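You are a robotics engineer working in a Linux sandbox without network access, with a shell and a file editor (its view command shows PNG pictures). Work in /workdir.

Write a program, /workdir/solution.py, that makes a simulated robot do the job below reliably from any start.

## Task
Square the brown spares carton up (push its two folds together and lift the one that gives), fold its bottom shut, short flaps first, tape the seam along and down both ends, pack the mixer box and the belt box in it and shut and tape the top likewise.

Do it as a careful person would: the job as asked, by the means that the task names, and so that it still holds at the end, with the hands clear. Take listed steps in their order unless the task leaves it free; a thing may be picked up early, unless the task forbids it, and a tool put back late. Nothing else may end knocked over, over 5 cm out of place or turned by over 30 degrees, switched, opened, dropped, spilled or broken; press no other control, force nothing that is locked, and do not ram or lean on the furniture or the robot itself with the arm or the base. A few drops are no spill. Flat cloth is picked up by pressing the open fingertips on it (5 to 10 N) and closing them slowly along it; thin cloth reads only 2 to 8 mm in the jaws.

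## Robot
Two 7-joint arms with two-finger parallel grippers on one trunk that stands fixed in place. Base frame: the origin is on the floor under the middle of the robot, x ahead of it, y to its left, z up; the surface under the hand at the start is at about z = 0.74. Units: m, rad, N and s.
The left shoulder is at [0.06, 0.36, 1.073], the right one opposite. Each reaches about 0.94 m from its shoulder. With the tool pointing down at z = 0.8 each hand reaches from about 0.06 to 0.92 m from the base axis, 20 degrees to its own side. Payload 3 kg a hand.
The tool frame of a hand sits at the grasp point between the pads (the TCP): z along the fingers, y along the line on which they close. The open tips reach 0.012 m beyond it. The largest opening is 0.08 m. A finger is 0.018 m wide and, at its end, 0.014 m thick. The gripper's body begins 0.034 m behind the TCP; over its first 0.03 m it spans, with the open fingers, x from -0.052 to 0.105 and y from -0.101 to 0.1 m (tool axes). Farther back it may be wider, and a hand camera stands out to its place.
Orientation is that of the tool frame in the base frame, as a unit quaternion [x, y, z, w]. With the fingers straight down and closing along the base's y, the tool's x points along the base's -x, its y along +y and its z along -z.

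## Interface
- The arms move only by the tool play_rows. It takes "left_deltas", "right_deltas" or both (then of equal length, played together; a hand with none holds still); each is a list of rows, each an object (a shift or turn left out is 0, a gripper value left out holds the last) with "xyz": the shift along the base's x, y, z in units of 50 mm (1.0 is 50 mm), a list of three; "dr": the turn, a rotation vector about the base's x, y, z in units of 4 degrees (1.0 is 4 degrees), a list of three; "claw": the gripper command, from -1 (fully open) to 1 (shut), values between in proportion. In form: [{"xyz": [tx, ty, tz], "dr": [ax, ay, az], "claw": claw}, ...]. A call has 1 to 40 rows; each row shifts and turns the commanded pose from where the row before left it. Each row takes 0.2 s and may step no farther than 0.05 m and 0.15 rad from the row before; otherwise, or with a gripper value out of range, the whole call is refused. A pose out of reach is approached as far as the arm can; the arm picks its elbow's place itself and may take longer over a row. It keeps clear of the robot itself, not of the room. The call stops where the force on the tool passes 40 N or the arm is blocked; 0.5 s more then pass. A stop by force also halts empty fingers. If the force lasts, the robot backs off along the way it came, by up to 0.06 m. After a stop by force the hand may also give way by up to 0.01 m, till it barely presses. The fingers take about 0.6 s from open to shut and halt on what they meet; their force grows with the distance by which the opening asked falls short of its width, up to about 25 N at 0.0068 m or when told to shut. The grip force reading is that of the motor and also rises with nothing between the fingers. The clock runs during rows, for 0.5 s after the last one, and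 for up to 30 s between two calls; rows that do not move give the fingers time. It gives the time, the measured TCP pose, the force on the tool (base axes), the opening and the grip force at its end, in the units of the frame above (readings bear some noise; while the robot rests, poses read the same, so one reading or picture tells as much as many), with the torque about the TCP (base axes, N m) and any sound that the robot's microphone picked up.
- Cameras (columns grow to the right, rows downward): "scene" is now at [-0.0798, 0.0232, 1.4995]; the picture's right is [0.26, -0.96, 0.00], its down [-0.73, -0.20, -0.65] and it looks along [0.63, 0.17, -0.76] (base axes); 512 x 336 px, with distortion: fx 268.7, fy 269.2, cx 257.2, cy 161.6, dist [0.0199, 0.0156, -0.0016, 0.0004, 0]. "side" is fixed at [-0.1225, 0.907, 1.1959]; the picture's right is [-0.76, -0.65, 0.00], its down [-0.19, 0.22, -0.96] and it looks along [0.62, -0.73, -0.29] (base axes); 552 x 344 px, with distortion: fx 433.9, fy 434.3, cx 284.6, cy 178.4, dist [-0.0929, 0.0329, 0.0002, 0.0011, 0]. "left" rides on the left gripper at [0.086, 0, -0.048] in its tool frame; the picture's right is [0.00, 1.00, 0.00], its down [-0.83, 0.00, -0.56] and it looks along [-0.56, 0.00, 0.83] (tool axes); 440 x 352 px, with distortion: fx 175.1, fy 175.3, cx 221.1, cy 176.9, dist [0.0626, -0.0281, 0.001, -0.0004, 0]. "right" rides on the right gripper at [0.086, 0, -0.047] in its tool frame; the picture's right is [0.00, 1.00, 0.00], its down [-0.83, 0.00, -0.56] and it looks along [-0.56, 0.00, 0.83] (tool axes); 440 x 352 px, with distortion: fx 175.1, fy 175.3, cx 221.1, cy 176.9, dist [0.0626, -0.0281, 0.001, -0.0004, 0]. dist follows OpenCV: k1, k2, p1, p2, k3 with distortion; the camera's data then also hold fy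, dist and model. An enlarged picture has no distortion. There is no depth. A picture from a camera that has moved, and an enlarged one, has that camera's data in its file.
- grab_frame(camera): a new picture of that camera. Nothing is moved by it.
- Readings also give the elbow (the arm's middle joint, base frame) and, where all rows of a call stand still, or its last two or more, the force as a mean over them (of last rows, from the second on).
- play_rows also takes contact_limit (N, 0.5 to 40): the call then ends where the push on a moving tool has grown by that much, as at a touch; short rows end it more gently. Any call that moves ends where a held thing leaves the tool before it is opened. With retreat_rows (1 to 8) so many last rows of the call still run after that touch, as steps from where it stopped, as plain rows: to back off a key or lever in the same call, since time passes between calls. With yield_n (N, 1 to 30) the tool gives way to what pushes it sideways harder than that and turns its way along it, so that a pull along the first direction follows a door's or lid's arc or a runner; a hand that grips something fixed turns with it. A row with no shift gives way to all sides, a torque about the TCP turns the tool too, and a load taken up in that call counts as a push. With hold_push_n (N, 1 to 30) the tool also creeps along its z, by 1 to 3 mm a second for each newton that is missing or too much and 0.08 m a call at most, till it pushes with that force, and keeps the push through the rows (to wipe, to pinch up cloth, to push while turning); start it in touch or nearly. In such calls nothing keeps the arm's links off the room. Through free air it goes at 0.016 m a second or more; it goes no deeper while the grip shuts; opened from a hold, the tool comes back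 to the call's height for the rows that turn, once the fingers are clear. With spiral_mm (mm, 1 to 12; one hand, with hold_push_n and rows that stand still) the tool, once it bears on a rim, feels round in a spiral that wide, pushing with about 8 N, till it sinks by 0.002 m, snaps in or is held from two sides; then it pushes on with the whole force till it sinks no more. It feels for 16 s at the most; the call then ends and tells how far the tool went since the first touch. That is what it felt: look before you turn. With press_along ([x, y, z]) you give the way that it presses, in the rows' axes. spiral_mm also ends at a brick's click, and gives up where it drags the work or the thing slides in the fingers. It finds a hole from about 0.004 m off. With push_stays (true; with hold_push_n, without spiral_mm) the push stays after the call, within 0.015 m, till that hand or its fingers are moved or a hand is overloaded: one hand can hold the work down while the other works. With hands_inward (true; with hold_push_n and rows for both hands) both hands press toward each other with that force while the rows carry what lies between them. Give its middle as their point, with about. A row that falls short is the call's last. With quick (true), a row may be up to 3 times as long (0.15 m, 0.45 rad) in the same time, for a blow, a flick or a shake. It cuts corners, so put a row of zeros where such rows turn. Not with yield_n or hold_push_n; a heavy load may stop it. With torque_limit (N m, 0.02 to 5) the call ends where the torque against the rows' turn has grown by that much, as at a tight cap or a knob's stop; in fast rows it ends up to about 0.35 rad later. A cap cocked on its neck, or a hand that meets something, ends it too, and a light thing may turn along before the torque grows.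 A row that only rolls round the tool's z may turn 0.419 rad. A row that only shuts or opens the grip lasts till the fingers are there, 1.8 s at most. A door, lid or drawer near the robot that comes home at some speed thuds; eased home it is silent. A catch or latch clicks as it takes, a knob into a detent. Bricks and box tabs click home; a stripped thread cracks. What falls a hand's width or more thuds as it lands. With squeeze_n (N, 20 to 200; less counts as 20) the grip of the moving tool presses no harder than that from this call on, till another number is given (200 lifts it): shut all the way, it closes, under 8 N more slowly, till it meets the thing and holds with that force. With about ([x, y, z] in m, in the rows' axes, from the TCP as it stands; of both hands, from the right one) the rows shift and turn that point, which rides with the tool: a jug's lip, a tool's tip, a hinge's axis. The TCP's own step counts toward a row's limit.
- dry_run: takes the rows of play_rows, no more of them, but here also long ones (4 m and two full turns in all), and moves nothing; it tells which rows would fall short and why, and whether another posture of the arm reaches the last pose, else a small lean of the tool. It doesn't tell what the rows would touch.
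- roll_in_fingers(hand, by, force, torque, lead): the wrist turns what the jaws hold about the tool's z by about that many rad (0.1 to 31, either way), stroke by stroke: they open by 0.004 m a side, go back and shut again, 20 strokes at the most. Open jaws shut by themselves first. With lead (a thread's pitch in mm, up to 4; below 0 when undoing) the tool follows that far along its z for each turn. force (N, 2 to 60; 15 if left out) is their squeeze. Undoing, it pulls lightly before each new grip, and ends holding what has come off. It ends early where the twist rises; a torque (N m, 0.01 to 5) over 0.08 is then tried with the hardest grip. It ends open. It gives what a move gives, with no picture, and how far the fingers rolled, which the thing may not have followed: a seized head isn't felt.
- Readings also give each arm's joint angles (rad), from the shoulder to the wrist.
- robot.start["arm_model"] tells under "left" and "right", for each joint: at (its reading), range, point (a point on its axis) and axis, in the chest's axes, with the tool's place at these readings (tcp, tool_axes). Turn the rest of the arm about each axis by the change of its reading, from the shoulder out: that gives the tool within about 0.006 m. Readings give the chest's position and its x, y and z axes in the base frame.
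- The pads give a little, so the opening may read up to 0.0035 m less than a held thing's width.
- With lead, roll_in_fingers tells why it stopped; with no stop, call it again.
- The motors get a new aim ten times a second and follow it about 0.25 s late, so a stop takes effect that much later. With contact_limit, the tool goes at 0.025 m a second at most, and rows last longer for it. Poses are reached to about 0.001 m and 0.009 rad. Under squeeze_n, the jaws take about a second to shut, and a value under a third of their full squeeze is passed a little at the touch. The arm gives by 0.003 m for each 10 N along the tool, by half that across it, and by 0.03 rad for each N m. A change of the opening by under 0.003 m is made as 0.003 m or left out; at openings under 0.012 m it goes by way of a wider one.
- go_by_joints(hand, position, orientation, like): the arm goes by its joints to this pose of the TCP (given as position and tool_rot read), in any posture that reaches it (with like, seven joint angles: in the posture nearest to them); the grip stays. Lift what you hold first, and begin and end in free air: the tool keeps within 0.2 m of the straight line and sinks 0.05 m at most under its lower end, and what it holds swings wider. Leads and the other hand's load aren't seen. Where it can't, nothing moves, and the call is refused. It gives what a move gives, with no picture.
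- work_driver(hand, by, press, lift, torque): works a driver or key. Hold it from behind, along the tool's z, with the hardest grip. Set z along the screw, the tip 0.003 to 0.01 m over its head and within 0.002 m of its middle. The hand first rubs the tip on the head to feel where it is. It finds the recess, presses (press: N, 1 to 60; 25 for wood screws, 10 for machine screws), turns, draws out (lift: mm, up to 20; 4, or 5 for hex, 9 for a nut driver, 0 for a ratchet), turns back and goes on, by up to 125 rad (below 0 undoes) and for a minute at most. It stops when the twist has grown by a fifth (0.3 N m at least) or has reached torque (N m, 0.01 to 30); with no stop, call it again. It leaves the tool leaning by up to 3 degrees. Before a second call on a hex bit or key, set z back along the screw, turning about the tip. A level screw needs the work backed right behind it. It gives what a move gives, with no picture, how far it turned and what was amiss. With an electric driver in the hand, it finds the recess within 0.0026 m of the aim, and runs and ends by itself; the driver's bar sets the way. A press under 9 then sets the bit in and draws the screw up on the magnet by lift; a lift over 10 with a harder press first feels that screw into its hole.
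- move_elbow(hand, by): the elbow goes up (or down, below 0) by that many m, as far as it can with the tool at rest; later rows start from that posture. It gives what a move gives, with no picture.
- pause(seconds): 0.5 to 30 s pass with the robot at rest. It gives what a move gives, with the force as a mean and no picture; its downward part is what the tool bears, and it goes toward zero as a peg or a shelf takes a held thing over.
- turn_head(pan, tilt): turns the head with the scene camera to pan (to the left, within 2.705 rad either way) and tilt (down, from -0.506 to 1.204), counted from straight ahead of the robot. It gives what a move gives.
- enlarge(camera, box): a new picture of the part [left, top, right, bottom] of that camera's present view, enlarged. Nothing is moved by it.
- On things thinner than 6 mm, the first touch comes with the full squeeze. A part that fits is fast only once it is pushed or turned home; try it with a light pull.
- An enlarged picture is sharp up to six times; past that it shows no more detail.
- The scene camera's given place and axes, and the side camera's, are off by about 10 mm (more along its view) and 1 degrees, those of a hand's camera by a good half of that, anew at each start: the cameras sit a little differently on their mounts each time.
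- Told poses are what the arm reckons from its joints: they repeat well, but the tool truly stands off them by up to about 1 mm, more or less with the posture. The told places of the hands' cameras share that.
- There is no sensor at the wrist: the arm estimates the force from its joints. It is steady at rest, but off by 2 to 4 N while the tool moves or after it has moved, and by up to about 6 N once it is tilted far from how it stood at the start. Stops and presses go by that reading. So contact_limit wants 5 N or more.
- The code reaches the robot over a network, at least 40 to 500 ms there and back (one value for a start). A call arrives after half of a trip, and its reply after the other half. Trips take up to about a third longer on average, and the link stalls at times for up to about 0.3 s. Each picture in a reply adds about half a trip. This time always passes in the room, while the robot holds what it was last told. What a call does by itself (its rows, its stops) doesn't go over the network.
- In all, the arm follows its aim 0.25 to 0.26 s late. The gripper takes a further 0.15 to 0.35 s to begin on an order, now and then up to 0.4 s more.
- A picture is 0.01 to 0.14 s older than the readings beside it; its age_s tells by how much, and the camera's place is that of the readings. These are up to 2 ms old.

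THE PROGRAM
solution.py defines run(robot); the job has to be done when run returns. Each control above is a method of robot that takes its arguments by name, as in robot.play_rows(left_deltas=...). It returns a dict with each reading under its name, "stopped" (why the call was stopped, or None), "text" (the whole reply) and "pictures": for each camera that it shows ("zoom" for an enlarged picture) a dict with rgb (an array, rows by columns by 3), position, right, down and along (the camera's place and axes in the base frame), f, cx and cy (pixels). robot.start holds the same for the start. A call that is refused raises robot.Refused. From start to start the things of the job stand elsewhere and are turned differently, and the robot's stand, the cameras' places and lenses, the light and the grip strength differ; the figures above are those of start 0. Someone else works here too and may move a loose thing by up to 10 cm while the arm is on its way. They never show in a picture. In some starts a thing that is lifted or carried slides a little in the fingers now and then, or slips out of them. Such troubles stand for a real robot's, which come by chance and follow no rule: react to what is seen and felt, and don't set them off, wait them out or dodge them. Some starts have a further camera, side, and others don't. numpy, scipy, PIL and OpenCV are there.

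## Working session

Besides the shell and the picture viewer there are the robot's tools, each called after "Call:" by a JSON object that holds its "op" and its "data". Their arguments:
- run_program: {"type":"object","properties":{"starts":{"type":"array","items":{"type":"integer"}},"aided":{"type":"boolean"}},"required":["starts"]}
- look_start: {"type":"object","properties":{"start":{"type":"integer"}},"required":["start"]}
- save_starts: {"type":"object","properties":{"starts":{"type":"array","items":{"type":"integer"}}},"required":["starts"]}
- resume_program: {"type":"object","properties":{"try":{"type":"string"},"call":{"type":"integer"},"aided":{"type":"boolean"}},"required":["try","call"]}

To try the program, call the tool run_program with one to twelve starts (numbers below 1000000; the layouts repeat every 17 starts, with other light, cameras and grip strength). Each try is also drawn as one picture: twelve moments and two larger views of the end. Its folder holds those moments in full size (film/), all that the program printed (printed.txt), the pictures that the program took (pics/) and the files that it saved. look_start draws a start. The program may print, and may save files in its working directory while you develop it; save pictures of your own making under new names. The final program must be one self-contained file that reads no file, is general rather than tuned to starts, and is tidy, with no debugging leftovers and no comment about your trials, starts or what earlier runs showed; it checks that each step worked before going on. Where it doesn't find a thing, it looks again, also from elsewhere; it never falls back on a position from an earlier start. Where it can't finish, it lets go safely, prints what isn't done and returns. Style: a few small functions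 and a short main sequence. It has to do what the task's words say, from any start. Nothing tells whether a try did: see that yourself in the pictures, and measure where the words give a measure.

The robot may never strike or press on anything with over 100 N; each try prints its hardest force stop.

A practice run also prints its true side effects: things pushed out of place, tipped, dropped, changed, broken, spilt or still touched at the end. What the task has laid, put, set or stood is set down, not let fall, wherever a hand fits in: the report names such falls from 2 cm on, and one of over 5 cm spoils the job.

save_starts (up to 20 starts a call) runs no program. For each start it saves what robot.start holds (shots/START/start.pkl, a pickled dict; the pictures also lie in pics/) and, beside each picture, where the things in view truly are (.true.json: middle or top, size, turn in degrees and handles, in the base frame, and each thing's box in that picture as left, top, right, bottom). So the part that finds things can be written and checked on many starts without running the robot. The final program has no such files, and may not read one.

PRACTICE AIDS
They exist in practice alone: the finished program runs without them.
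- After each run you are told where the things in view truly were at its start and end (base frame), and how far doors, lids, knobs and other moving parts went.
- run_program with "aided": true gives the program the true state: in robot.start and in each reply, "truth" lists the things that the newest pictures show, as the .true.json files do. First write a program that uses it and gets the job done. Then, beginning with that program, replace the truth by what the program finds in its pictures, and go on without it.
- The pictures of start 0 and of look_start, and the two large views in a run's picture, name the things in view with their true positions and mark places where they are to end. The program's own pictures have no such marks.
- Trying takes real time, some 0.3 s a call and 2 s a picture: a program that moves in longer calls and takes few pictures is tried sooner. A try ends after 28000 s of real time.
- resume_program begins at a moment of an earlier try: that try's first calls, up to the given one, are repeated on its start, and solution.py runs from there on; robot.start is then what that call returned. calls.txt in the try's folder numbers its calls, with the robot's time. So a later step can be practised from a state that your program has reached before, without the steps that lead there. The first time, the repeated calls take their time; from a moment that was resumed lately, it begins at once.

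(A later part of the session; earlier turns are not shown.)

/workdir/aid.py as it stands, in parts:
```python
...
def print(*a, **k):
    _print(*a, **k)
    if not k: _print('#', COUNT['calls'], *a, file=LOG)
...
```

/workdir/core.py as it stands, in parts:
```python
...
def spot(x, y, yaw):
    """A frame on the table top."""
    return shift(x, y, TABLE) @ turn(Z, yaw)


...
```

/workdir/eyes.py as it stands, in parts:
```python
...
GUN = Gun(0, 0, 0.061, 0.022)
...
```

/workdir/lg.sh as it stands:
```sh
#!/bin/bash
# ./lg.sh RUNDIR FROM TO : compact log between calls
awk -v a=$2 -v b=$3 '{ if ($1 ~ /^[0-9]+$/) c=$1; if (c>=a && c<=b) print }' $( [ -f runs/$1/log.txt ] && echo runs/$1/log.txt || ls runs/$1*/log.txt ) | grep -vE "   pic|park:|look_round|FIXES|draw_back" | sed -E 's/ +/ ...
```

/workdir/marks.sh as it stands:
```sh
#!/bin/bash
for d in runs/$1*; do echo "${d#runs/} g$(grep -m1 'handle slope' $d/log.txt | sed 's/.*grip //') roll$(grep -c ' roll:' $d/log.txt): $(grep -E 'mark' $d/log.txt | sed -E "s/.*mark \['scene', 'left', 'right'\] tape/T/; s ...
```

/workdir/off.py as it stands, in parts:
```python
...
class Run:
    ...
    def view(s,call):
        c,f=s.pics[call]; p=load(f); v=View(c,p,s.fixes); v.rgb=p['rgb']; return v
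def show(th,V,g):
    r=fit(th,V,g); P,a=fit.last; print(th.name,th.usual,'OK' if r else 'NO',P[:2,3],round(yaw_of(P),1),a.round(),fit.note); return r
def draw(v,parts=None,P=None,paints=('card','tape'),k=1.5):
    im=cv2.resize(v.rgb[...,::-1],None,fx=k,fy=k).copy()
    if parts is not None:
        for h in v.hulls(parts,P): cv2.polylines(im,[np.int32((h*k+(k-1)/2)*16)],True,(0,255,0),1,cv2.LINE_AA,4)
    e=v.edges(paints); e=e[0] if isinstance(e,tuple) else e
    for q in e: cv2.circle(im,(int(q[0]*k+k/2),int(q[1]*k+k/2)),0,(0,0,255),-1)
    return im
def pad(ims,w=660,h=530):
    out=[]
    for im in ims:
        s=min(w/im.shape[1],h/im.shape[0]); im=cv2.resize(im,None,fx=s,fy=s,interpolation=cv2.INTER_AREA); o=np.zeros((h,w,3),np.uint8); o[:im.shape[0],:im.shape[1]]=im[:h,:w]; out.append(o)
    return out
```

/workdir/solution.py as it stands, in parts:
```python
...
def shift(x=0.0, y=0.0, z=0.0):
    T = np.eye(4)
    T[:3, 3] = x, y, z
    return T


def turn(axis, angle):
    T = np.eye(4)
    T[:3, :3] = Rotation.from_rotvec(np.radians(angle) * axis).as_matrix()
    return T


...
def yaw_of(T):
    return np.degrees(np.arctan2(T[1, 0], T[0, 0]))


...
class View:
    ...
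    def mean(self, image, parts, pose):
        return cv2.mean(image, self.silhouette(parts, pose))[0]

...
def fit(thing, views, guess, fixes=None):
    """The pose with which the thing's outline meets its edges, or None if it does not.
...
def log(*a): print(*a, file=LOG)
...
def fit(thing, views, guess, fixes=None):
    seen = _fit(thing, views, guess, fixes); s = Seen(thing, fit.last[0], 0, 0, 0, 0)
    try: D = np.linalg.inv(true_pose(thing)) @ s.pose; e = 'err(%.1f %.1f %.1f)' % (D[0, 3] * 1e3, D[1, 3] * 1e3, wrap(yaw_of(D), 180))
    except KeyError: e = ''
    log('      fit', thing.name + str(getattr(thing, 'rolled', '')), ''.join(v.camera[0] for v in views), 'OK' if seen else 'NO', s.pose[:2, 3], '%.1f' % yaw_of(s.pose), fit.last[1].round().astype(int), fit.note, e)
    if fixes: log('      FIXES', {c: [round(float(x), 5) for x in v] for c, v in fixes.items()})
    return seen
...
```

Call:
{"op": "run_program", "data": {"starts": [96,101,52,58,77,84], "aided": true}}

```text
start 96: the program ran to its end; ended at 556 s after 303 calls; force stops 2, the hardest at 40 N; side effects: none; picture: runs/096_start96/film.png
truly, at the start (base frame, m): brown spares carton middle [0.356, -0.053, 0.742], turned -78.0 degrees; mixer box middle [0.477, 0.205, 0.759], turned 45.0 degrees; brown spares carton inside top [0.312, -0.062, 0.818], turned -78.0 degrees; belt box middle [0.535, 0.069, 0.757], turned 44.0 degrees; brown spares carton back top flap middle [0.473, -0.182, 0.751], turned to 0.0 degrees (shut 90.0, open 0.0); brown spares carton back wall middle [0.386, -0.2, 0.751], turned to 178.0 degrees (shut 90.0, open 0.0); brown spares carton front top flap middle [0.443, -0.035, 0.742], turned to 0.0 degrees (shut 90.0, open 0.0); brown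 spares carton left top flap middle [0.432, -0.002, 0.748], turned to 0.0 degrees (shut 90.0, open 0.0); brown spares carton left wall middle [0.349, -0.019, 0.748], turned to 2.0 degrees (shut 90.0, open 0.0); brown spares carton back bottom flap middle [0.299, -0.218, 0.751], turned to 0.0 degrees (shut 90.0, open 0.0); brown spares carton front bottom flap middle [0.269, -0.071, 0.742], turned to 0.0 degrees (shut 90.0, open 0.0); brown spares carton left bottom flap middle [0.266, -0.036, 0.748], turned to 0.0 degrees (shut 90.0, open 0.0); leaflet middle [0.876, -0.18, 0.873], turned -74.0 degrees
truly, at the end (base frame, m): brown spares carton middle [0.562, -0.18, 0.866], turned 24.0 degrees; mixer box middle [0.477, 0.205, 0.759], turned 45.0 degrees; brown spares carton inside top [0.531, -0.11, 0.911], turned 24.0 degrees; belt box middle [0.641, 0.243, 0.757], turned 90.0 degrees; red tape gun middle [0.516, -0.424, 0.769], turned -47.0 degrees; brown spares carton front bottom flap middle [0.55, -0.152, 0.94], turned to 53.2 degrees (shut 90.0, open 0.0); brown spares carton back bottom flap middle [0.519, -0.065, 0.94], turned to 53.2 degrees (shut 90.0, open 0.0); brown spares carton left bottom flap middle [0.467, -0.14, 0.913], turned to 90.9 degrees (shut 90.0, open 0.0); brown spares carton back wall middle [0.507, -0.037, 0.866], turned to 92.6 degrees (shut 90.0, open 0.0); brown spares carton left wall middle [0.432, -0.153, 0.866], turned to 87.4 degrees (shut 90.0, open 0.0); brown spares carton right bottom flap middle [0.601, -0.078, 0.913], turned to 89.8 degrees (shut 90.0, open 0.0); brown spares carton front top flap middle [0.562, -0.18, 0.778], turned to 0.6 degrees (shut 90.0, open 0.0); brown spares carton back top flap middle [0.507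, -0.037, 0.778], turned to 0.3 degrees (shut 90.0, open 0.0); brown spares carton left top flap middle [0.432, -0.153, 0.782], turned to 0.3 degrees (shut 90.0, open 0.0)
truly, parts that move: brown spares carton back top flap turns from 90 (shut) to 0 (open) degrees: 0 at the start, 0 to 0.9 on the way, 0.3 at the end; brown spares carton back wall turns from 90 (shut) to 0 (open) degrees: 178 at the start, 45 to 178 on the way, 92.6 at the end; brown spares carton front top flap turns from 90 (shut) to 0 (open) degrees: 0 at the start, 0 to 0.7 on the way, 0.6 at the end; brown spares carton left top flap turns from 90 (shut) to 0 (open) degrees: 0 at the start, 0 to 0.3 on the way, 0.3 at the end; brown spares carton left wall turns from 90 (shut) to 0 (open) degrees: 2 at the start, 2 to 135 on the way, 87.4 at the end; brown spares carton back bottom flap turns from 90 (shut) to 0 (open) degrees: 0 at the start, -2.3 to 90.3 on the way, 53.2 at the end; brown spares carton front bottom flap turns from 90 (shut) to 0 (open) degrees: 0 at the start, 0 to 90.3 on the way, 53.2 at the end; brown spares carton left bottom flap turns from 90 (shut) to 0 (open) degrees: 0 at the start, 0 to 153.4 on the way, 90.9 at the end
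Trouble: stopped in row 24 (right hand): the held thing left the tool; the commanded pose is now the measured one
Trouble: the fingers met the tape gun
Trouble: the fingers met the tape gun
Trouble: the fingers met the tape gun
Trouble: the fingers met the tape gun
Trouble: the fingers met the tape gun
Trouble: the fingers met the tape gun
Trouble: the fingers met the tape gun
Trouble: the fingers met the tape gun
Trouble: the fingers met the tape gun
Not done (it keeps failing): tape the bottom; lay it on its end; stand it upright; spread the long flaps; pack the mixer box; pack the belt box; fold the top's short flaps; fold the top's long flaps; tape the top.

start 101: the program ran to its end; ended at 879 s after 375 calls; force stops 0; side effects: none; picture: runs/096_start101/film.png
truly, at the start (base frame, m): brown spares carton middle [0.428, -0.118, 0.742], turned -111.0 degrees; mixer box middle [0.328, 0.16, 0.759], turned -162.0 degrees; brown spares carton inside top [0.387, -0.102, 0.818], turned -111.0 degrees; belt box middle [0.546, 0.086, 0.757], turned -157.0 degrees; brown spares carton back top flap middle [0.458, -0.29, 0.751], turned to 0.0 degrees (shut 90.0, open 0.0); invoice binder middle [0.84, 0.33, 0.865], turned -90.0 degrees; brown spares carton back wall middle [0.375, -0.258, 0.751], turned to 178.0 degrees (shut 90.0, open 0.0); brown spares carton front top flap middle [0.511, -0.149, 0.742], turned to 0.0 degrees (shut 90.0, open 0.0); brown spares carton left top flap middle [0.52, -0.115, 0.748], turned to 0.0 degrees (shut 90.0, open 0.0); red tape gun middle [0.408, -0.504, 0.769], turned 22.0 degrees; brown spares carton left wall middle [0.441, -0.085, 0.748], turned to 2.0 degrees (shut 90.0, open 0.0); leaflet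 middle [0.844, -0.114, 0.873], turned -89.0 degrees; brown spares carton left bottom flap middle [0.361, -0.055, 0.748], turned to 0.0 degrees (shut 90.0, open 0.0); brown spares carton back bottom flap middle [0.292, -0.227, 0.751], turned to 0.0 degrees (shut 90.0, open 0.0); brown spares carton front bottom flap middle [0.345, -0.086, 0.742], turned to 0.0 degrees (shut 90.0, open 0.0)
truly, at the end (base frame, m): brown spares carton middle [0.585, -0.179, 0.792], turned -158.0 degrees; mixer box middle [0.553, -0.109, 0.762], turned 112.0 degrees; brown spares carton inside top [0.556, -0.108, 0.748], turned -158.0 degrees; belt box middle [0.552, -0.105, 0.798], turned -68.0 degrees; red tape gun middle [0.419, -0.498, 0.769], turned 22.0 degrees; brown spares carton front top flap middle [0.57, -0.144, 0.843], turned to 90.3 degrees (shut 90.0, open 0.0); brown spares carton right top flap middle [0.484, -0.136, 0.839], turned to 90.1 degrees (shut 90.0, open 0.0); brown spares carton back top flap middle [0.535, -0.075, 0.843], turned to 90.3 degrees (shut 90.0, open 0.0); brown spares carton back wall middle [0.521, -0.04, 0.792], turned to 92.5 degrees (shut 90.0, open 0.0); invoice binder middle [0.84, 0.33, 0.865], turned -90.0 degrees; brown spares carton right wall middle [0.449, -0.152, 0.792], turned to 87.5 degrees (shut 90.0, open 0.0); brown spares carton left top flap middle [0.622, -0.083, 0.839], turned to 90.0 degrees (shut 90.0, open 0.0)
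truly, parts that move: brown spares carton back top flap turns from 90 (shut) to 0 (open) degrees: 0 at the start, -105.9 to 90.3 on the way, 90.3 at the end; brown spares carton back wall turns from 90 (shut) to 0 (open) degrees: 178 at the start, 45 to 178 on the way, 92.5 at the end; brown spares carton front top flap turns from 90 (shut) to 0 (open) degrees: 0 at the start, -106.4 to 90.3 on the way, 90.3 at the end; brown spares carton left top flap turns from 90 (shut) to 0 (open) degrees: 0 at the start, -2.8 to 151 on the way, 90 at the end; brown spares carton left wall turns from 90 (shut) to 0 (open) degrees: 2 at the start, 2 to 135 on the way, 87.5 at the end; brown spares carton left bottom flap turns from 90 (shut) to 0 (open) degrees: 0 at the start, 0 to 153.1 on the way, 89.7 at the end; brown spares carton back bottom flap turns from 90 (shut) to 0 (open) degrees: 0 at the start, -2.3 to 90.3 on the way, 90 at the end; brown spares carton front bottom flap turns from 90 (shut) to 0 (open) degrees: 0 at the start, 0 to 90.3 on the way, 90 at the end
The carton is packed, shut and taped.

start 52: the program ran to its end; ended at 834 s after 352 calls; force stops 0; side effects: none; picture: runs/096_start52/film.png
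truly, at the start (base frame, m): brown spares carton middle [0.585, -0.035, 0.742], turned -90.0 degrees; mixer box middle [0.559, 0.243, 0.759], turned 63.0 degrees; brown spares carton inside top [0.54, -0.035, 0.818], turned -90.0 degrees; belt box middle [0.736, 0.246, 0.757], turned 80.0 degrees; brown spares carton back wall middle [0.585, -0.185, 0.751], turned to 178.0 degrees (shut 90.0, open 0.0); brown spares carton back top flap middle [0.674, -0.185, 0.751], turned to 0.0 degrees (shut 90.0, open 0.0); brown spares carton back bottom flap middle [0.496, -0.185, 0.751], turned to 0.0 degrees (shut 90.0, open 0.0); brown spares carton front top flap middle [0.674, -0.035, 0.742], turned to 0.0 degrees (shut 90.0, open 0.0); brown spares carton left wall middle [0.585, 0.0, 0.748], turned to 2.0 degrees (shut 90.0, open 0.0); red tape gun middle [0.619, -0.436, 0.769], turned 10.0 degrees; brown spares carton left top flap middle [0.67, 0.0, 0.748], turned to 0.0 degrees (shut 90.0, open 0.0); brown spares carton front bottom flap middle [0.496, -0.035, 0.742], turned to 0.0 degrees (shut 90.0, open 0.0); brown spares carton left bottom flap middle [0.5, 0.0, 0.748], turned to 0.0 degrees (shut 90.0, open 0.0)
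truly, at the end (base frame, m): brown spares carton middle [0.586, -0.179, 0.792], turned -158.0 degrees; mixer box middle [0.556, -0.106, 0.762], turned 111.0 degrees; brown spares carton inside top [0.558, -0.108, 0.748], turned -158.0 degrees; belt box middle [0.556, -0.106, 0.798], turned 111.0 degrees; red tape gun middle [0.625, -0.438, 0.769], turned 10.0 degrees; brown spares carton front top flap middle [0.572, -0.143, 0.843], turned to 90.3 degrees (shut 90.0, open 0.0); brown spares carton right top flap middle [0.486, -0.135, 0.839], turned to 90.0 degrees (shut 90.0, open 0.0); brown spares carton back top flap middle [0.537, -0.074, 0.843], turned to 90.3 degrees (shut 90.0, open 0.0); brown spares carton back wall middle [0.523, -0.039, 0.792], turned to 92.5 degrees (shut 90.0, open 0.0); brown spares carton right wall middle [0.451, -0.15, 0.792], turned to 87.5 degrees (shut 90.0, open 0.0); brown spares carton left top flap middle [0.624, -0.083, 0.839], turned to 90.0 degrees (shut 90.0, open 0.0)
truly, parts that move: brown spares carton back wall turns from 90 (shut) to 0 (open) degrees: 178 at the start, 45 to 178 on the way, 92.5 at the end; brown spares carton back top flap turns from 90 (shut) to 0 (open) degrees: 0 at the start, -105.2 to 90.3 on the way, 90.3 at the end; brown spares carton back bottom flap turns from 90 (shut) to 0 (open) degrees: 0 at the start, -2.2 to 90.3 on the way, 90 at the end; brown spares carton front top flap turns from 90 (shut) to 0 (open) degrees: 0 at the start, -105.6 to 90.4 on the way, 90.3 at the end; brown spares carton left wall turns from 90 (shut) to 0 (open) degrees: 2 at the start, 2 to 135 on the way, 87.5 at the end; brown spares carton left top flap turns from 90 (shut) to 0 (open) degrees: 0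 at the start, -3.2 to 151.6 on the way, 90 at the end; brown spares carton front bottom flap turns from 90 (shut) to 0 (open) degrees: 0 at the start, 0 to 90.3 on the way, 90 at the end; brown spares carton left bottom flap turns from 90 (shut) to 0 (open) degrees: 0 at the start, 0 to 152.9 on the way, 89.7 at the end
The carton is packed, shut and taped.

start 58: the program ran to its end; ended at 1000 s after 378 calls; force stops 0; side effects: none; picture: runs/096_start58/film.png
truly, at the start (base frame, m): brown spares carton middle [0.531, -0.117, 0.742], turned -73.0 degrees; mixer box middle [0.404, 0.101, 0.759], turned -134.0 degrees; brown spares carton inside top [0.488, -0.13, 0.818], turned -73.0 degrees; belt box middle [0.589, 0.101, 0.757], turned 107.0 degrees; brown spares carton back wall middle [0.575, -0.26, 0.751], turned to 178.0 degrees (shut 90.0, open 0.0); brown spares carton back bottom flap middle [0.49, -0.286, 0.751], turned to 0.0 degrees (shut 90.0, open 0.0); brown spares carton right wall middle [0.586, -0.294, 0.744], turned to 2.0 degrees (shut 90.0, open 0.0); brown spares carton back top flap middle [0.66, -0.234, 0.751], turned to 0.0 degrees (shut 90.0, open 0.0); brown spares carton right bottom flap middle [0.505, -0.319, 0.744], turned to -0.0 degrees (shut 90.0, open 0.0); brown spares carton front bottom flap middle [0.446, -0.143, 0.742], turned to 0.0 degrees (shut 90.0, open 0.0); brown spares carton left wall middle [0.521, -0.083, 0.748], turned to 2.0 degrees (shut 90.0, open 0.0); brown spares carton front top flap middle [0.616, -0.09, 0.742], turned to 0.0 degrees (shut 90.0, open 0.0); brown spares carton left bottom flap middle [0.44, -0.108, 0.748], turned to 0.0 degrees (shut 90.0, open 0.0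); brown spares carton left top flap middle [0.602, -0.058, 0.748], turned to 0.0 degrees (shut 90.0, open 0.0); leaflet middle [0.895, -0.226, 0.873], turned -104.0 degrees; red tape gun middle [0.5, -0.583, 0.769], turned 20.0 degrees
truly, at the end (base frame, m): brown spares carton middle [0.586, -0.178, 0.792], turned -157.0 degrees; mixer box middle [0.556, -0.105, 0.762], turned -67.0 degrees; brown spares carton inside top [0.557, -0.107, 0.748], turned -157.0 degrees; belt box middle [0.553, -0.103, 0.798], turned 113.0 degrees; red tape gun middle [0.509, -0.582, 0.769], turned 20.0 degrees; brown spares carton front top flap middle [0.572, -0.143, 0.843], turned to 90.3 degrees (shut 90.0, open 0.0); brown spares carton right top flap middle [0.485, -0.135, 0.839], turned to 90.0 degrees (shut 90.0, open 0.0); brown spares carton back top flap middle [0.536, -0.074, 0.843], turned to 90.3 degrees (shut 90.0, open 0.0); brown spares carton back wall middle [0.521, -0.039, 0.792], turned to 92.5 degrees (shut 90.0, open 0.0); brown spares carton right wall middle [0.45, -0.151, 0.792], turned to 87.5 degrees (shut 90.0, open 0.0); brown spares carton left top flap middle [0.622, -0.081, 0.838], turned to 91.2 degrees (shut 90.0, open 0.0)
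truly, parts that move: brown spares carton back wall turns from 90 (shut) to 0 (open) degrees: 178 at the start, 45 to 178 on the way, 92.5 at the end; brown spares carton back bottom flap turns from 90 (shut) to 0 (open) degrees: 0 at the start, -2.2 to 90.3 on the way, 90 at the end; brown spares carton right wall turns from 90 (shut) to 0 (open) degrees: 2 at the start, 2 to 135 on the way, 87.5 at the end; brown spares carton back top flap turns from 90 (shut) to 0 (open) degrees: 0 at the start, -104.6 to 90.3 on the way, 90.3 at the end; brown spares carton right bottom flap turns from 90 (shut) to 0 (open) degrees: -0 at the start, -0 to 151.7 on the way, 89.7 at the end; brown spares carton front bottom flap turns from 90 (shut) to 0 (open) degrees: 0 at the start, 0 to 90.3 on the way, 90 at the end; brown spares carton left wall turns from 90 (shut) to 0 (open) degrees: 2 at the start, 2 to 135 on the way, 87.5 at the end; brown spares carton front top flap turns from 90 (shut) to 0 (open) degrees: 0 at the start, -105.6 to 90.4 on the way, 90.3 at the end
The carton is packed, shut and taped.

start 77: the program ran to its end; ended at 1023 s after 437 calls; force stops 0; side effects: none; picture: runs/096_start77/film.png
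truly, at the start (base frame, m): brown spares carton middle [0.428, -0.067, 0.742], turned -80.0 degrees; mixer box middle [0.647, 0.173, 0.759], turned 5.0 degrees; brown spares carton inside top [0.384, -0.075, 0.818], turned -80.0 degrees; belt box middle [0.475, 0.134, 0.757], turned 120.0 degrees; brown spares carton back top flap middle [0.542, -0.199, 0.751], turned to 0.0 degrees (shut 90.0, open 0.0); brown spares carton back wall middle [0.454, -0.214, 0.751], turned to 178.0 degrees (shut 90.0, open 0.0); brown spares carton right top flap middle [0.544, -0.234, 0.744], turned to -0.0 degrees (shut 90.0, open 0.0); brown spares carton right wall middle [0.461, -0.249, 0.744], turned to 2.0 degrees (shut 90.0, open 0.0); brown spares carton front top flap middle [0.516, -0.051, 0.742], turned to 0.0 degrees (shut 90.0, open 0.0); brown spares carton back bottom flap middle [0.367, -0.23, 0.751], turned to 0.0 degrees (shut 90.0, open 0.0); brown spares carton left top flap middle [0.506, -0.017, 0.748], turned to 0.0 degrees (shut 90.0, open 0.0); brown spares carton right bottom flap middle [0.377, -0.264, 0.744], turned to -0.0 degrees (shut 90.0, open 0.0); brown spares carton left wall middle [0.422, -0.032, 0.748], turned to 2.0 degrees (shut 90.0, open 0.0); brown spares carton front bottom flap middle [0.341, -0.082, 0.742], turned to 0.0 degrees (shut 90.0, open 0.0); brown spares carton left bottom flap middle [0.338, -0.047, 0.748], turned to 0.0 degrees (shut 90.0, open 0.0); red tape gun middle [0.521, -0.449, 0.769], turned 34.0 degrees
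truly, at the end (base frame, m): brown spares carton middle [0.573, -0.178, 0.792], turned -156.0 degrees; mixer box middle [0.539, -0.108, 0.762], turned -66.0 degrees; brown spares carton inside top [0.542, -0.108, 0.748], turned -156.0 degrees; belt box middle [0.539, -0.107, 0.798], turned 114.0 degrees; red tape gun middle [0.526, -0.444, 0.769], turned 34.0 degrees; brown spares carton front top flap middle [0.558, -0.143, 0.843], turned to 90.3 degrees (shut 90.0, open 0.0); brown spares carton right top flap middle [0.471, -0.137, 0.839], turned to 90.0 degrees (shut 90.0, open 0.0); brown spares carton back top flap middle [0.521, -0.075, 0.843], turned to 90.3 degrees (shut 90.0, open 0.0); brown spares carton back wall middle [0.505, -0.04, 0.792], turned to 92.5 degrees (shut 90.0, open 0.0); brown spares carton right wall middle [0.437, -0.154, 0.792], turned to 87.5 degrees (shut 90.0, open 0.0); brown spares carton left top flap middle [0.607, -0.081, 0.839], turned to 90.9 degrees (shut 90.0, open 0.0); brown spares carton left wall middle [0.641, -0.064, 0.792], turned to 87.5 degrees (shut 90.0, open 0.0)
truly, parts that move: brown spares carton back top flap turns from 90 (shut) to 0 (open) degrees: 0 at the start, -105.8 to 90.3 on the way, 90.3 at the end; brown spares carton back wall turns from 90 (shut) to 0 (open) degrees: 178 at the start, 45 to 178 on the way, 92.5 at the end; brown spares carton right top flap turns from 90 (shut) to 0 (open) degrees: -0 at the start, -0 to 151.2 on the way, 90 at the end; brown spares carton right wall turns from 90 (shut) to 0 (open) degrees: 2 at the start, 2 to 135 on the way, 87.5 at the end; brown spares carton front top flap turns from 90 (shut) to 0 (open) degrees: 0 at the start, -105.4 to 90.4 on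 the way, 90.3 at the end; brown spares carton back bottom flap turns from 90 (shut) to 0 (open) degrees: 0 at the start, -2.4 to 90.3 on the way, 90 at the end; brown spares carton left top flap turns from 90 (shut) to 0 (open) degrees: 0 at the start, -2.8 to 153.2 on the way, 90.9 at the end; brown spares carton right bottom flap turns from 90 (shut) to 0 (open) degrees: -0 at the start, -0 to 150.8 on the way, 89.7 at the end
Trouble: the mixer box is not where it was
Trouble: stopped in row 10 (right hand): the held thing left the tool; the commanded pose is now the measured one
Trouble: stopped in row 22 (right hand): the held thing left the tool; the commanded pose is now the measured one
The carton is packed, shut and taped.

start 84: the program ran to its end; ended at 921 s after 382 calls; force stops 0; side effects: none; picture: runs/096_start84/film.png
truly, at the start (base frame, m): brown spares carton middle [0.428, -0.118, 0.742], turned -111.0 degrees; mixer box middle [0.328, 0.16, 0.759], turned -162.0 degrees; brown spares carton inside top [0.387, -0.102, 0.818], turned -111.0 degrees; belt box middle [0.546, 0.086, 0.757], turned -157.0 degrees; brown spares carton back top flap middle [0.458, -0.29, 0.751], turned to 0.0 degrees (shut 90.0, open 0.0); brown spares carton back wall middle [0.375, -0.258, 0.751], turned to 178.0 degrees (shut 90.0, open 0.0); brown spares carton front top flap middle [0.511, -0.15, 0.742], turned to 0.0 degrees (shut 90.0, open 0.0); red tape gun middle [0.407, -0.505, 0.769], turned 22.0 degrees; brown spares carton left top flap middle [0.52, -0.115, 0.748], turned to 0.0 degrees (shut 90.0, open 0.0); brown spares carton back bottom flap middle [0.292, -0.227, 0.751], turned to 0.0 degrees (shut 90.0, open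 0.0); brown spares carton left wall middle [0.441, -0.085, 0.748], turned to 2.0 degrees (shut 90.0, open 0.0); brown spares carton right bottom flap middle [0.283, -0.261, 0.744], turned to -0.0 degrees (shut 90.0, open 0.0); brown spares carton left bottom flap middle [0.361, -0.055, 0.748], turned to 0.0 degrees (shut 90.0, open 0.0); brown spares carton front bottom flap middle [0.345, -0.086, 0.742], turned to 0.0 degrees (shut 90.0, open 0.0); invoice binder middle [0.84, 0.33, 0.865], turned -90.0 degrees; leaflet middle [0.844, -0.114, 0.873], turned -89.0 degrees
truly, at the end (base frame, m): brown spares carton middle [0.588, -0.181, 0.792], turned -157.0 degrees; mixer box middle [0.555, -0.109, 0.762], turned 114.0 degrees; brown spares carton inside top [0.558, -0.11, 0.748], turned -157.0 degrees; belt box middle [0.556, -0.109, 0.798], turned -68.0 degrees; red tape gun middle [0.413, -0.497, 0.769], turned 22.0 degrees; brown spares carton front top flap middle [0.573, -0.145, 0.843], turned to 90.3 degrees (shut 90.0, open 0.0); brown spares carton right top flap middle [0.487, -0.138, 0.839], turned to 90.3 degrees (shut 90.0, open 0.0); brown spares carton back top flap middle [0.537, -0.077, 0.843], turned to 90.3 degrees (shut 90.0, open 0.0); brown spares carton back wall middle [0.523, -0.041, 0.792], turned to 92.5 degrees (shut 90.0, open 0.0); invoice binder middle [0.84, 0.33, 0.865], turned -90.0 degrees; brown spares carton right wall middle [0.452, -0.154, 0.792], turned to 87.5 degrees (shut 90.0, open 0.0); brown spares carton left top flap middle [0.624, -0.084, 0.838], turned to 91.1 degrees (shut 90.0, open 0.0)
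truly, parts that move: brown spares carton back top flap turns from 90 (shut) to 0 (open) degrees: 0 at the start, -105.3 to 90.3 on the way, 90.3 at the end; brown spares carton back wall turns from 90 (shut) to 0 (open) degrees: 178 at the start, 45 to 178 on the way, 92.5 at the end; brown spares carton front top flap turns from 90 (shut) to 0 (open) degrees: 0 at the start, -106.3 to 90.4 on the way, 90.3 at the end; brown spares carton left top flap turns from 90 (shut) to 0 (open) degrees: 0 at the start, -2.7 to 153.7 on the way, 91.1 at the end; brown spares carton back bottom flap turns from 90 (shut) to 0 (open) degrees: 0 at the start, -2.3 to 90.4 on the way, 90 at the end; brown spares carton left wall turns from 90 (shut) to 0 (open) degrees: 2 at the start, 2 to 135 on the way, 87.5 at the end; brown spares carton right bottom flap turns from 90 (shut) to 0 (open) degrees: -0 at the start, -0 to 154.3 on the way, 89.7 at the end; brown spares carton left bottom flap turns from 90 (shut) to 0 (open) degrees: 0 at the start, 0 to 151.2 on the way, 89.7 at the end
The carton is packed, shut and taped.
```

```bash
cd /workdir; ./marks.sh 096; python3 tails.py 096; grep -n "left the tool" runs/096_start96/log.txt | cut -c1-40; N=$(grep -m1 "left the tool" runs/096_start96/log.txt | cut -d' ' -f1); ./lg.sh 096_start96 $((N-4)) $((N+36)) 220 | grep -v "pic " | sed -E 's/ (Bb|Bt|fbf|ftf|lbf|ltf)=[-0-9]+//g' | cut -c1-190
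```

```text
096_start101 g21 roll8: T 1.0 N 1.0 F 1.0 teal 0.15 purple 0.4 T 1.0 N 1.0 F 1.0 
096_start52 g24 roll8: T 1.0 N 1.0 F 1.0 teal 0.11 purple 0.36 T 1.0 N 1.0 F 1.0 
096_start58 g24 roll8: T 1.0 N 1.0 F 1.0 teal 0.14 purple 0.41 T 1.0 N 1.0 F 1.0 
096_start77 g26 roll8: T 1.0 N 1.0 F 1.0 teal 0.16 purple 0.42 T 1.0 N 1.0 F 1.0 
096_start84 g23 roll8: T 1.0 N 1.0 F 1.0 teal 0.13 purple 0.36 T 1.0 N 1.0 F 1.0 
096_start96 g21 roll0: 
096_start101 bot near 99 99 99 99 99 | far 99 99 99 99 99 [188, 190, 191]
096_start101 top near 99 99 99 99 99 | far 99 99 99 99 99 [367, 369, 370]
096_start52 bot near 99 99 99 99 99 | far 99 99 99 99 99 [167, 169, 170]
096_start52 top near 99 99 99 99 99 | far 99 99 99 99 99 [345, 347, 348]
096_start58 bot near 99 99 99 99 99 | far 99 99 99 99 99 [191, 193, 194]
096_start58 top near 99 99 99 99 99 | far 99 99 99 99 99 [371, 373, 374]
096_start77 bot near 99 99 99 99 99 | far 99 99 99 99 99 [188, 190, 191]
096_start77 top near 99 99 99 99 99 | far 99 99 99 99 99 [430, 432, 433]
096_start84 bot near 99 99 99 99 99 | far 99 99 99 99 99 [189, 191, 192]
096_start84 top near 99 99 99 99 99 | far 99 99 99 99 99 [375, 377, 378]
185:143 tape_seam:982  t307 R[ 0.542 -0.
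186:# 143 Trouble: stopped in row 24 (ri
 fit tape gun0 r OK [.488 -.587] 19.3 [] (191, .91, .0, 8734, .49) err(-1.3 .3 .3)
140 pick:571 t300 R[.545 -.567 .767] F[-1 0 2] g80.0 | lw=87 [.562, -.18, .866] y24 t90 
141 grip:156 t302 R[.545 -.567 .767] F[-1 0 2] g22.1 | GUN h[60 0 -2] sag-.1 tw-.4 lw=87 [.562, -.18, .866] y24 t90 
 handle slope -.3 depth -11.9 grip 21
143 tape_seam:982 t307 R[.542 -.392 .891] F[0 -1 2] g.0 | lw=87 [.562, -.18, .866] y24 t90 STOP in row 24 (right hand): the held thing left the tool; the commanded pose is now the measured 
# 143 Trouble: stopped in row 24 (right hand): the held thing left the tool; the commanded pose is now the measured one
144 release:162 t308 L[.5 .24 1.093] F[-1 -1 -1] g74.9 | lw=87 [.562, -.18, .866] y24 t90 
145 release:162 t310 R[.542 -.392 .891] F[0 0 2] g75.5 | lw=87 [.562, -.18, .866] y24 t90 
146 withdraw:188 t312 R[.575 -.44 1.059] F[0 1 2] g75.5 | lw=87 [.562, -.18, .866] y24 t90 
 fit carton slr OK [.533 -.109] 23.9 [2 90 90 89 88] (418, .81, .0, 49925, .44) err(-1.1 .4 -.1)
 fit carton slr OK [.533 -.108] 23.8 [3 88 88 55 47] (476, .91, .0, 50978, .44) err(-1.0 .5 -.2)
 fit tape gun0 sr OK [.437 -.366] -47.2 [] (185, .89, .0, 5830, .28) err(-.7 -2.0 -.2)
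 fit tape gun-180 sr NO [.453 -.378] -46.2 [] (153, .83, .23, -165, .22) err(19.1 1.0 .8)
 fit tape gun-90 sr OK [.434 -.362] -50.3 [] (132, .61, .017, 4687, .19) err(-6.1 -1.7 -3.3)
 fit tape gun90 sr OK [.436 -.361] -47.6 [] (144, .68, .027, 5400, .19) err(-5.0 1.0 -.6)
158 pick:569 t332 R[.478 -.41 .84 ] F[-2 0 0] g80.0 | lw=87 [.562, -.18, .866] y24 t90 
 fit tape gun0 r OK [.446 -.374] -48.5 [] (173, .96, .0, 6815, .42) err(11.2 -.6 -1.5)
160 pick:571 t334 R[.486 -.419 .806] F[-2 1 1] g80.0 | lw=87 [.562, -.18, .866] y24 t90 STOP in row 2 (right hand): the force on the tool passed its limit at 40 N (the readings are from 
# 160 Trouble: the fingers met the tape gun
161 release:162 t335 L[.5 .24 1.091] F[1 -2 0] g74.9 | lw=87 [.562, -.18, .866] y24 t90 
162 release:162 t336 R[.486 -.42 .806] F[-1 1 0] g74.9 | lw=87 [.562, -.18, .866] y24 t90 
163 withdraw:188 t339 R[.486 -.419 1.06 ] F[-2 0 0] g74.9 | lw=87 [.562, -.18, .866] y24 t90 
 fit carton slr OK [.533 -.109] 23.5 [2 90 90 89 88] (428, .82, .0, 49793, .45) err(-1.2 .5 -.5)
 fit carton slr OK [.533 -.109] 23.7 [2 88 88 55 57] (509, .95, .0, 51093, .48) err(-1.3 .6 -.3)
 fit tape gun0 sr OK [.437 -.366] -46.3 [] (184, .87, .0, 5553, .28) err(-.3 -2.5 .7)
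 fit tape gun-180 sr NO [.453 -.379] -46.2 [] (158, .86, .235, -313, .23) err(19.8 .1 .8)
 fit tape gun-90 sr NO [.433 -.362] -52.0 [] (104, .48, .038, 4010, .15) err(-6.1 -2.2 -5.0)
 fit tape gun90 sr OK [.436 -.361] -48.0 [] (147, .68, .026, 5262, .2) err(-5.0 .5 -1.0)
174 pick:569 t356 R[.479 -.41 .84 ] F[-1 0 -1] g80.0 | lw=87 [.562, -.18, .866] y24 t90 
 fit tape gun0 r OK [.447 -.373] -45.9 [] (171, .93, .001, 6367, .42) err(11.1 .2 1.1)
176 pick:571 t359 R[.49 -.417 .806] F[0 1 1] g80.0 | lw=87 [.562, -.18, .866] y24 t90 STOP in row 2 (right hand): the force on the tool changed by as much as was asked; the commanded 
# 176 Trouble: the fingers met the tape gun
177 release:162 t360 L[.5 .24 1.092] F[0 -1 1] g74.9 | lw=87 [.562, -.18, .866] y24 t90 
178 release:162 t361 R[.49 -.417 .806] F[0 1 1] g74.9 | lw=87 [.562, -.18, .866] y24 t90 
179 withdraw:188 t364 R[.489 -.417 1.06 ] F[-1 -1 0] g74.9 | lw=87 [.562, -.18, .866] y24 t90 
```

```bash
cd /workdir && python3 - <<'E'
from off import *
R=Run('096_start96')
print({k:v[0] for k,v in R.pics.items() if 150<k<162})
ims=[]
v=R.view(159); r=show(GUN,[v],spot(.437,-.366,-47.2)); ims.append(draw(v,GUN.parts,r.pose,('red','tape'),1.5)); ims.append(draw(v,GUN.parts,spot(.4375,-.3645,-47),('red','tape'),1.5))
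for c in (156,157):
    v=R.view(c); ims.append(draw(v,GUN.parts,spot(.4375,-.3645,-47),('red','tape'),1.5))
cv2.imwrite('pics/m.png',np.vstack([np.hstack(pad(ims[:2])),np.hstack(pad(ims[2:]))]))
E
```

```text
{152: 'left', 153: 'right', 155: 'scene', 156: 'scene', 157: 'right', 159: 'right'}
tape gun [] OK [ 0.446 -0.374] -48.5 [] (173, 0.96, 0.0, 6815, 0.42)
```

View /workdir/pics/m.png

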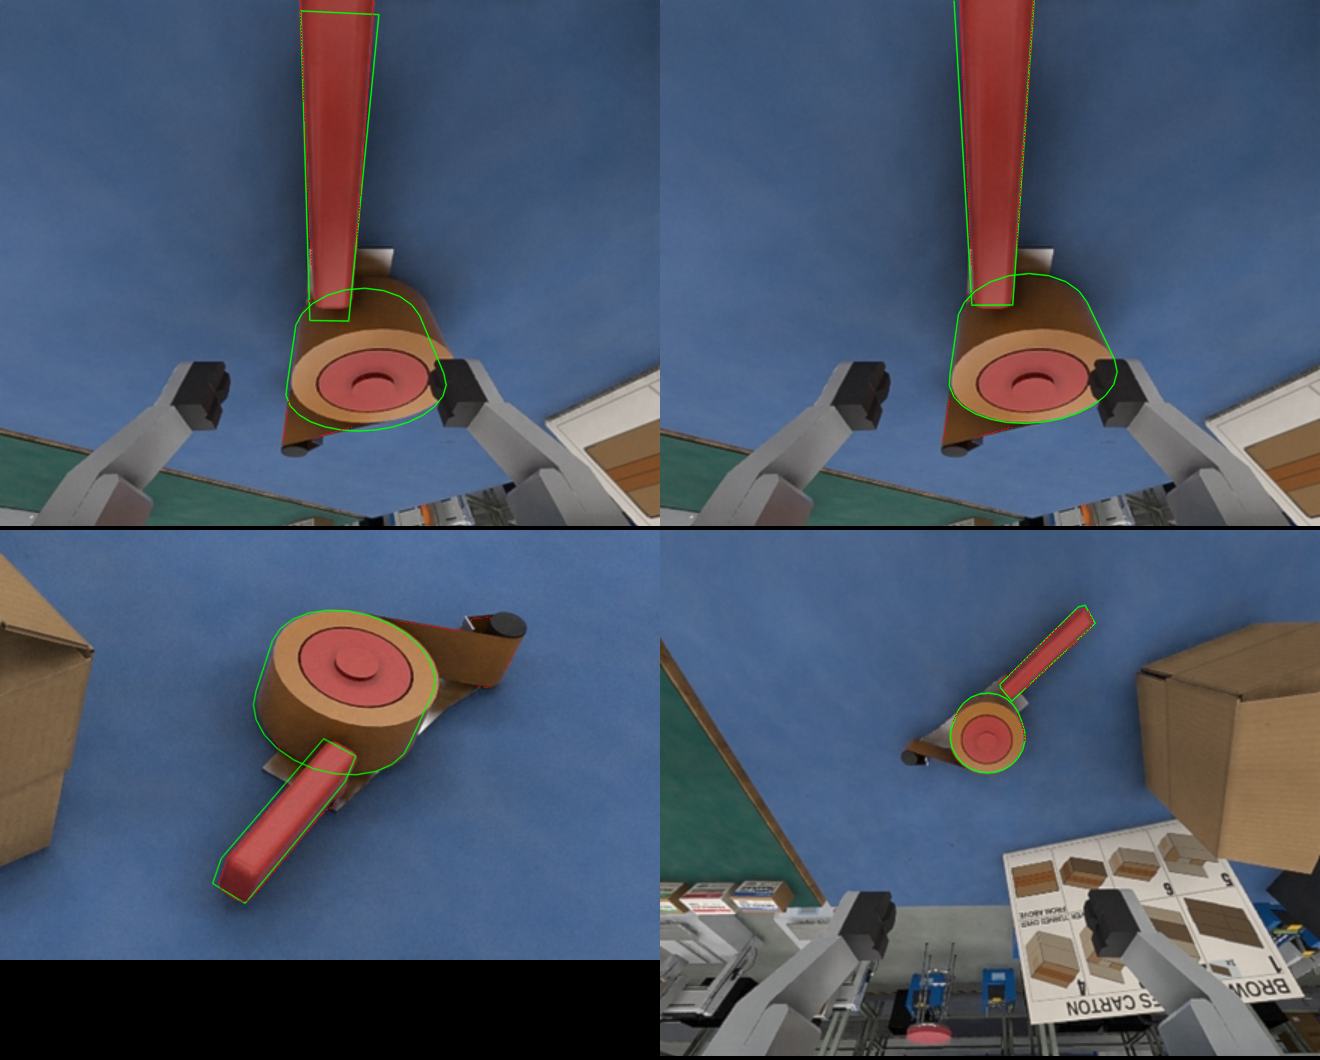

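```bash
cd /workdir && cat > picktest.py <<'E'
from off import *
from multiprocessing import Pool
def job(p):
    try: R=Run(p[5:])
    except IndexError: R=Run(p[5:],ast.literal_eval(re.search(r'FIX=(.*)',open(p+'/solution.py').read())[1]))
    L=R.log.split('\n'); out=[]
    pose=lambda m: spot(*map(float,m.groups()[:3]))
    pat=r'OK \[\s*(\S+)\s+(\S+)\s*\] (\S+) .*err\((\S+) (\S+) (\S+)\)'
    for i,l in enumerate(L):
        if 'fit tape gun0 r OK' not in l or 'err' not in l: continue
        m=re.search(pat,l); e=list(map(float,m.groups()[3:])); truth=pose(m)@np.linalg.inv(shift(e[0]/1e3,e[1]/1e3)@turn(Z,e[2]))
        pics=[int(x.split()[0]) for x in L[:i] if re.match(r'\d+ +pic',x)][-3:]
        g=[x for x in L[:i] if 'fit tape gun0 sr OK' in x][-1]; guess=pose(re.search(pat,g))
        V=[R.view(c) for c in pics]; row=[]
        for paints in (['red','tape'],['red','tape','card']):
            GUN.paints=paints
            two=fit(GUN,V[:2],guess); n2=fit.note
            for s in (two,fit(GUN,V[2:],guess),fit(GUN,V,guess)):
                D=np.linalg.inv(truth)@s.pose if s else None
                row.append([D[0,3]*1e3,(D@shift(.06))[1,3]*1e3,yaw_of(D)] if s else [99]*3)
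        out.append(row)
    return p,out
if __name__=='__main__':
    P=[p for d in sys.argv[1:] for p in sorted(glob.glob('runs/%s*'%d))]
    A=[]
    for p,out in Pool().map(job,P):
        A+=out
        for row in out[:3]: print(p[5:].ljust(13),' | '.join('%5.1f %4.1f %4.1f'%tuple(r) for r in row))
    A=np.array(A); print(len(A),'rms',np.sqrt((A**2).mean(0)).round(1).tolist()); print('max',np.abs(A).max(0).round(1).tolist())
E
python3 picktest.py 086 091_start69 096
```

```text
multiprocessing.pool.RemoteTraceback: 
"""
Traceback (most recent call last):
  File "/workdir/picktest.py", line 14, in job
    V=[R.view(c) for c in pics]; row=[]
       ~~~~~~^^^
  File "/workdir/off.py", line 14, in view
    c,f=s.pics[call]; p=load(f); v=View(c,p,s.fixes); v.rgb=p['rgb']; return v
        ~~~~~~^^^^^^
KeyError: 147
"""

The above exception was the direct cause of the following exception:

Traceback (most recent call last):
  File "/workdir/picktest.py", line 26, in <module>
    for p,out in Pool().map(job,P):
                 ~~~~~~~~~~^^^^^^^
KeyError: 147
```

```bash
cd /workdir && ls runs/096_start101/pics/*.png | wc -l; sed -i 's/^        V=\[R.view(c) for c in pics\]; row=\[\]/        if pics[-1] not in R.pics: continue\n        V=[R.view(c) for c in pics]; row=[]/' picktest.py && python3 picktest.py 086 091 092 093 095 096
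```

```text
134multiprocessing.pool.RemoteTraceback: 
"""
Traceback (most recent call last):
  File "/workdir/picktest.py", line 15, in job
    V=[R.view(c) for c in pics]; row=[]
       ~~~~~~^^^
  File "/workdir/off.py", line 14, in view
    c,f=s.pics[call]; p=load(f); v=View(c,p,s.fixes); v.rgb=p['rgb']; return v
        ~~~~~~^^^^^^
KeyError: 147
"""

The above exception was the direct cause of the following exception:

Traceback (most recent call last):
  File "/workdir/picktest.py", line 27, in <module>
    for p,out in Pool().map(job,P):
                 ~~~~~~~~~~^^^^^^^
KeyError: 147
```

```bash
cd /workdir && sed -i "s/+pic',x)/+pic ',x)/" picktest.py tails.py && python3 picktest.py 086 091 092 093 095 096 2>&1 | tail -42 | awk 'NR%2==0 || /rms|max|096_start96/'
```

```text
086_start101   -1.9  2.4 -0.6 |   0.5  1.0  0.2 |  -1.3  1.5  0.4 |  -2.2  2.5 -0.6 |   1.2  0.7 -0.1 |  -1.6  1.4  0.4
086_start96    -2.2 -0.6 -0.4 |   0.1  0.6  0.4 |  -2.2 -0.5 -0.5 |  -1.7 -0.3 -0.2 |   0.5  0.1 -0.4 |  -1.5 -0.2 -0.3
086_start96    -1.7 -0.6 -0.6 |  -1.1  0.7  0.4 |  -1.8 -0.5 -0.8 |  -0.9 -0.2 -0.3 |   0.9  0.3 -0.4 |  -0.6 -0.1 -0.5
091_start101   -0.7  2.7 -0.0 |   1.7  1.8  0.9 |  -0.3  1.9  0.9 |  -0.9  2.8  0.1 |   2.6  1.6  0.8 |  -0.4  1.9  0.8
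091_start69    -0.8 -0.6  0.1 |  -0.6  1.7  0.8 |  -0.8 -0.0 -0.5 |  -0.8 -0.5  0.1 |  -0.6  1.6  0.8 |  -0.9  0.1 -0.4
091_start96    -2.3  0.7 -0.5 |  -0.2  1.4 -0.5 |  -2.0  0.8 -0.4 |  -2.0  0.9 -0.3 |   0.9  1.1 -0.1 |  -1.5  0.9 -0.2
091_start96    -1.9  0.6  0.2 |  -0.3  1.4  0.9 |  -1.4  0.9  0.6 |  -1.5  0.9  0.4 |   0.7  1.3  0.1 |  -1.3  1.0  0.6
092_start96    -2.2 -0.6 -0.4 |  -0.3  0.6  0.4 |  -2.2 -0.4 -0.5 |  -1.4 -0.4 -0.1 |   0.7  0.2  0.1 |  -1.2 -0.2 -0.3
093_start101   -1.6  1.4 -0.5 |   1.8 -0.1  0.0 |  -1.0  0.4  0.3 |  -1.4  1.6 -0.3 |   1.7 -0.3 -0.1 |  -0.9  0.5  0.4
093_start101   -0.9  2.0 -0.3 |   1.2  0.6 -0.4 |  -0.6  1.0  0.6 |  -1.1  2.2 -0.1 |   1.9  0.5  0.3 |  -0.6  1.1  0.7
095_start101   -0.9  1.4 -0.6 |   1.5 -0.2 -0.1 |  -0.6  0.6 -0.2 |  -0.9  1.5 -0.4 |   2.3 -0.1  0.0 |  -0.6  0.8 -0.0
096_start101   -0.7  1.5 -0.4 |   1.5  0.2  0.1 |  -0.1  0.7  0.3 |  -0.9  1.7 -0.3 |   2.0  0.1  0.0 |  -0.4  0.7  0.4
096_start52     0.7 -1.2  0.3 |  -1.6 -1.2 -0.4 |   0.3 -0.9 -0.1 |   0.6 -1.1  0.4 |   0.4 -0.1  0.4 |   0.2 -0.6  0.1
096_start58    -3.0 -0.3 -0.4 |  -0.6 -1.1 -0.7 |  -2.8 -0.5 -0.3 |  -2.8 -0.1 -0.2 |  -1.0 -0.7 -0.4 |  -2.4 -0.4 -0.3
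096_start77    -2.9  0.8 -0.4 |   0.6  1.2  0.4 |  -2.5  1.0 -0.4 |  -2.4  1.1 -0.3 |   0.1  1.0 -0.0 |  -2.2  1.0 -0.3
096_start77    -1.2  0.6 -0.2 |   0.1  1.5 -0.4 |  -1.1  0.8 -0.2 |  -1.0  0.7 -0.1 |   0.4  1.7 -0.2 |  -0.9  0.9 -0.1
096_start84    -0.0  3.7 -0.4 |   0.4  1.8 -0.1 |   0.9  3.1  0.6 |  -3.3  3.5 -0.5 |  -0.1  1.8 -0.1 |  -3.0  2.6  0.3
096_start96    -2.5 -0.2 -0.5 |  -1.7  0.6  0.3 |  -2.1 -0.0 -0.2 |  -2.0  0.1 -0.3 |   0.4  0.3  0.1 |  -1.6 -0.0 -0.2
096_start96    -0.9 -1.9 -0.2 |  11.0 -1.8 -1.5 |  -1.0 -1.5 -1.5 |   0.0 -2.0 -0.1 |   0.1  0.2 -0.5 |  -0.3 -0.7 -0.9
096_start96    -0.5 -2.0  0.7 |  10.9  1.2  1.1 |  -0.8 -1.2 -0.2 |   0.0 -2.8  0.0 |   0.9 -0.6  0.2 |  -0.6 -1.6 -0.5
84 rms [[1.6, 1.7, 0.4], [4.2, 1.1, 0.6], [1.5, 1.2, 0.5], [1.4, 1.9, 0.4], [1.4, 1.0, 0.5], [1.1, 1.3, 0.5]]
max [[3.0, 3.7, 1.5], [13.8, 2.6, 1.6], [2.9, 3.1, 1.5], [3.3, 3.8, 0.7], [2.9, 2.2, 1.2], [3.0, 2.9, 1.2]]
```

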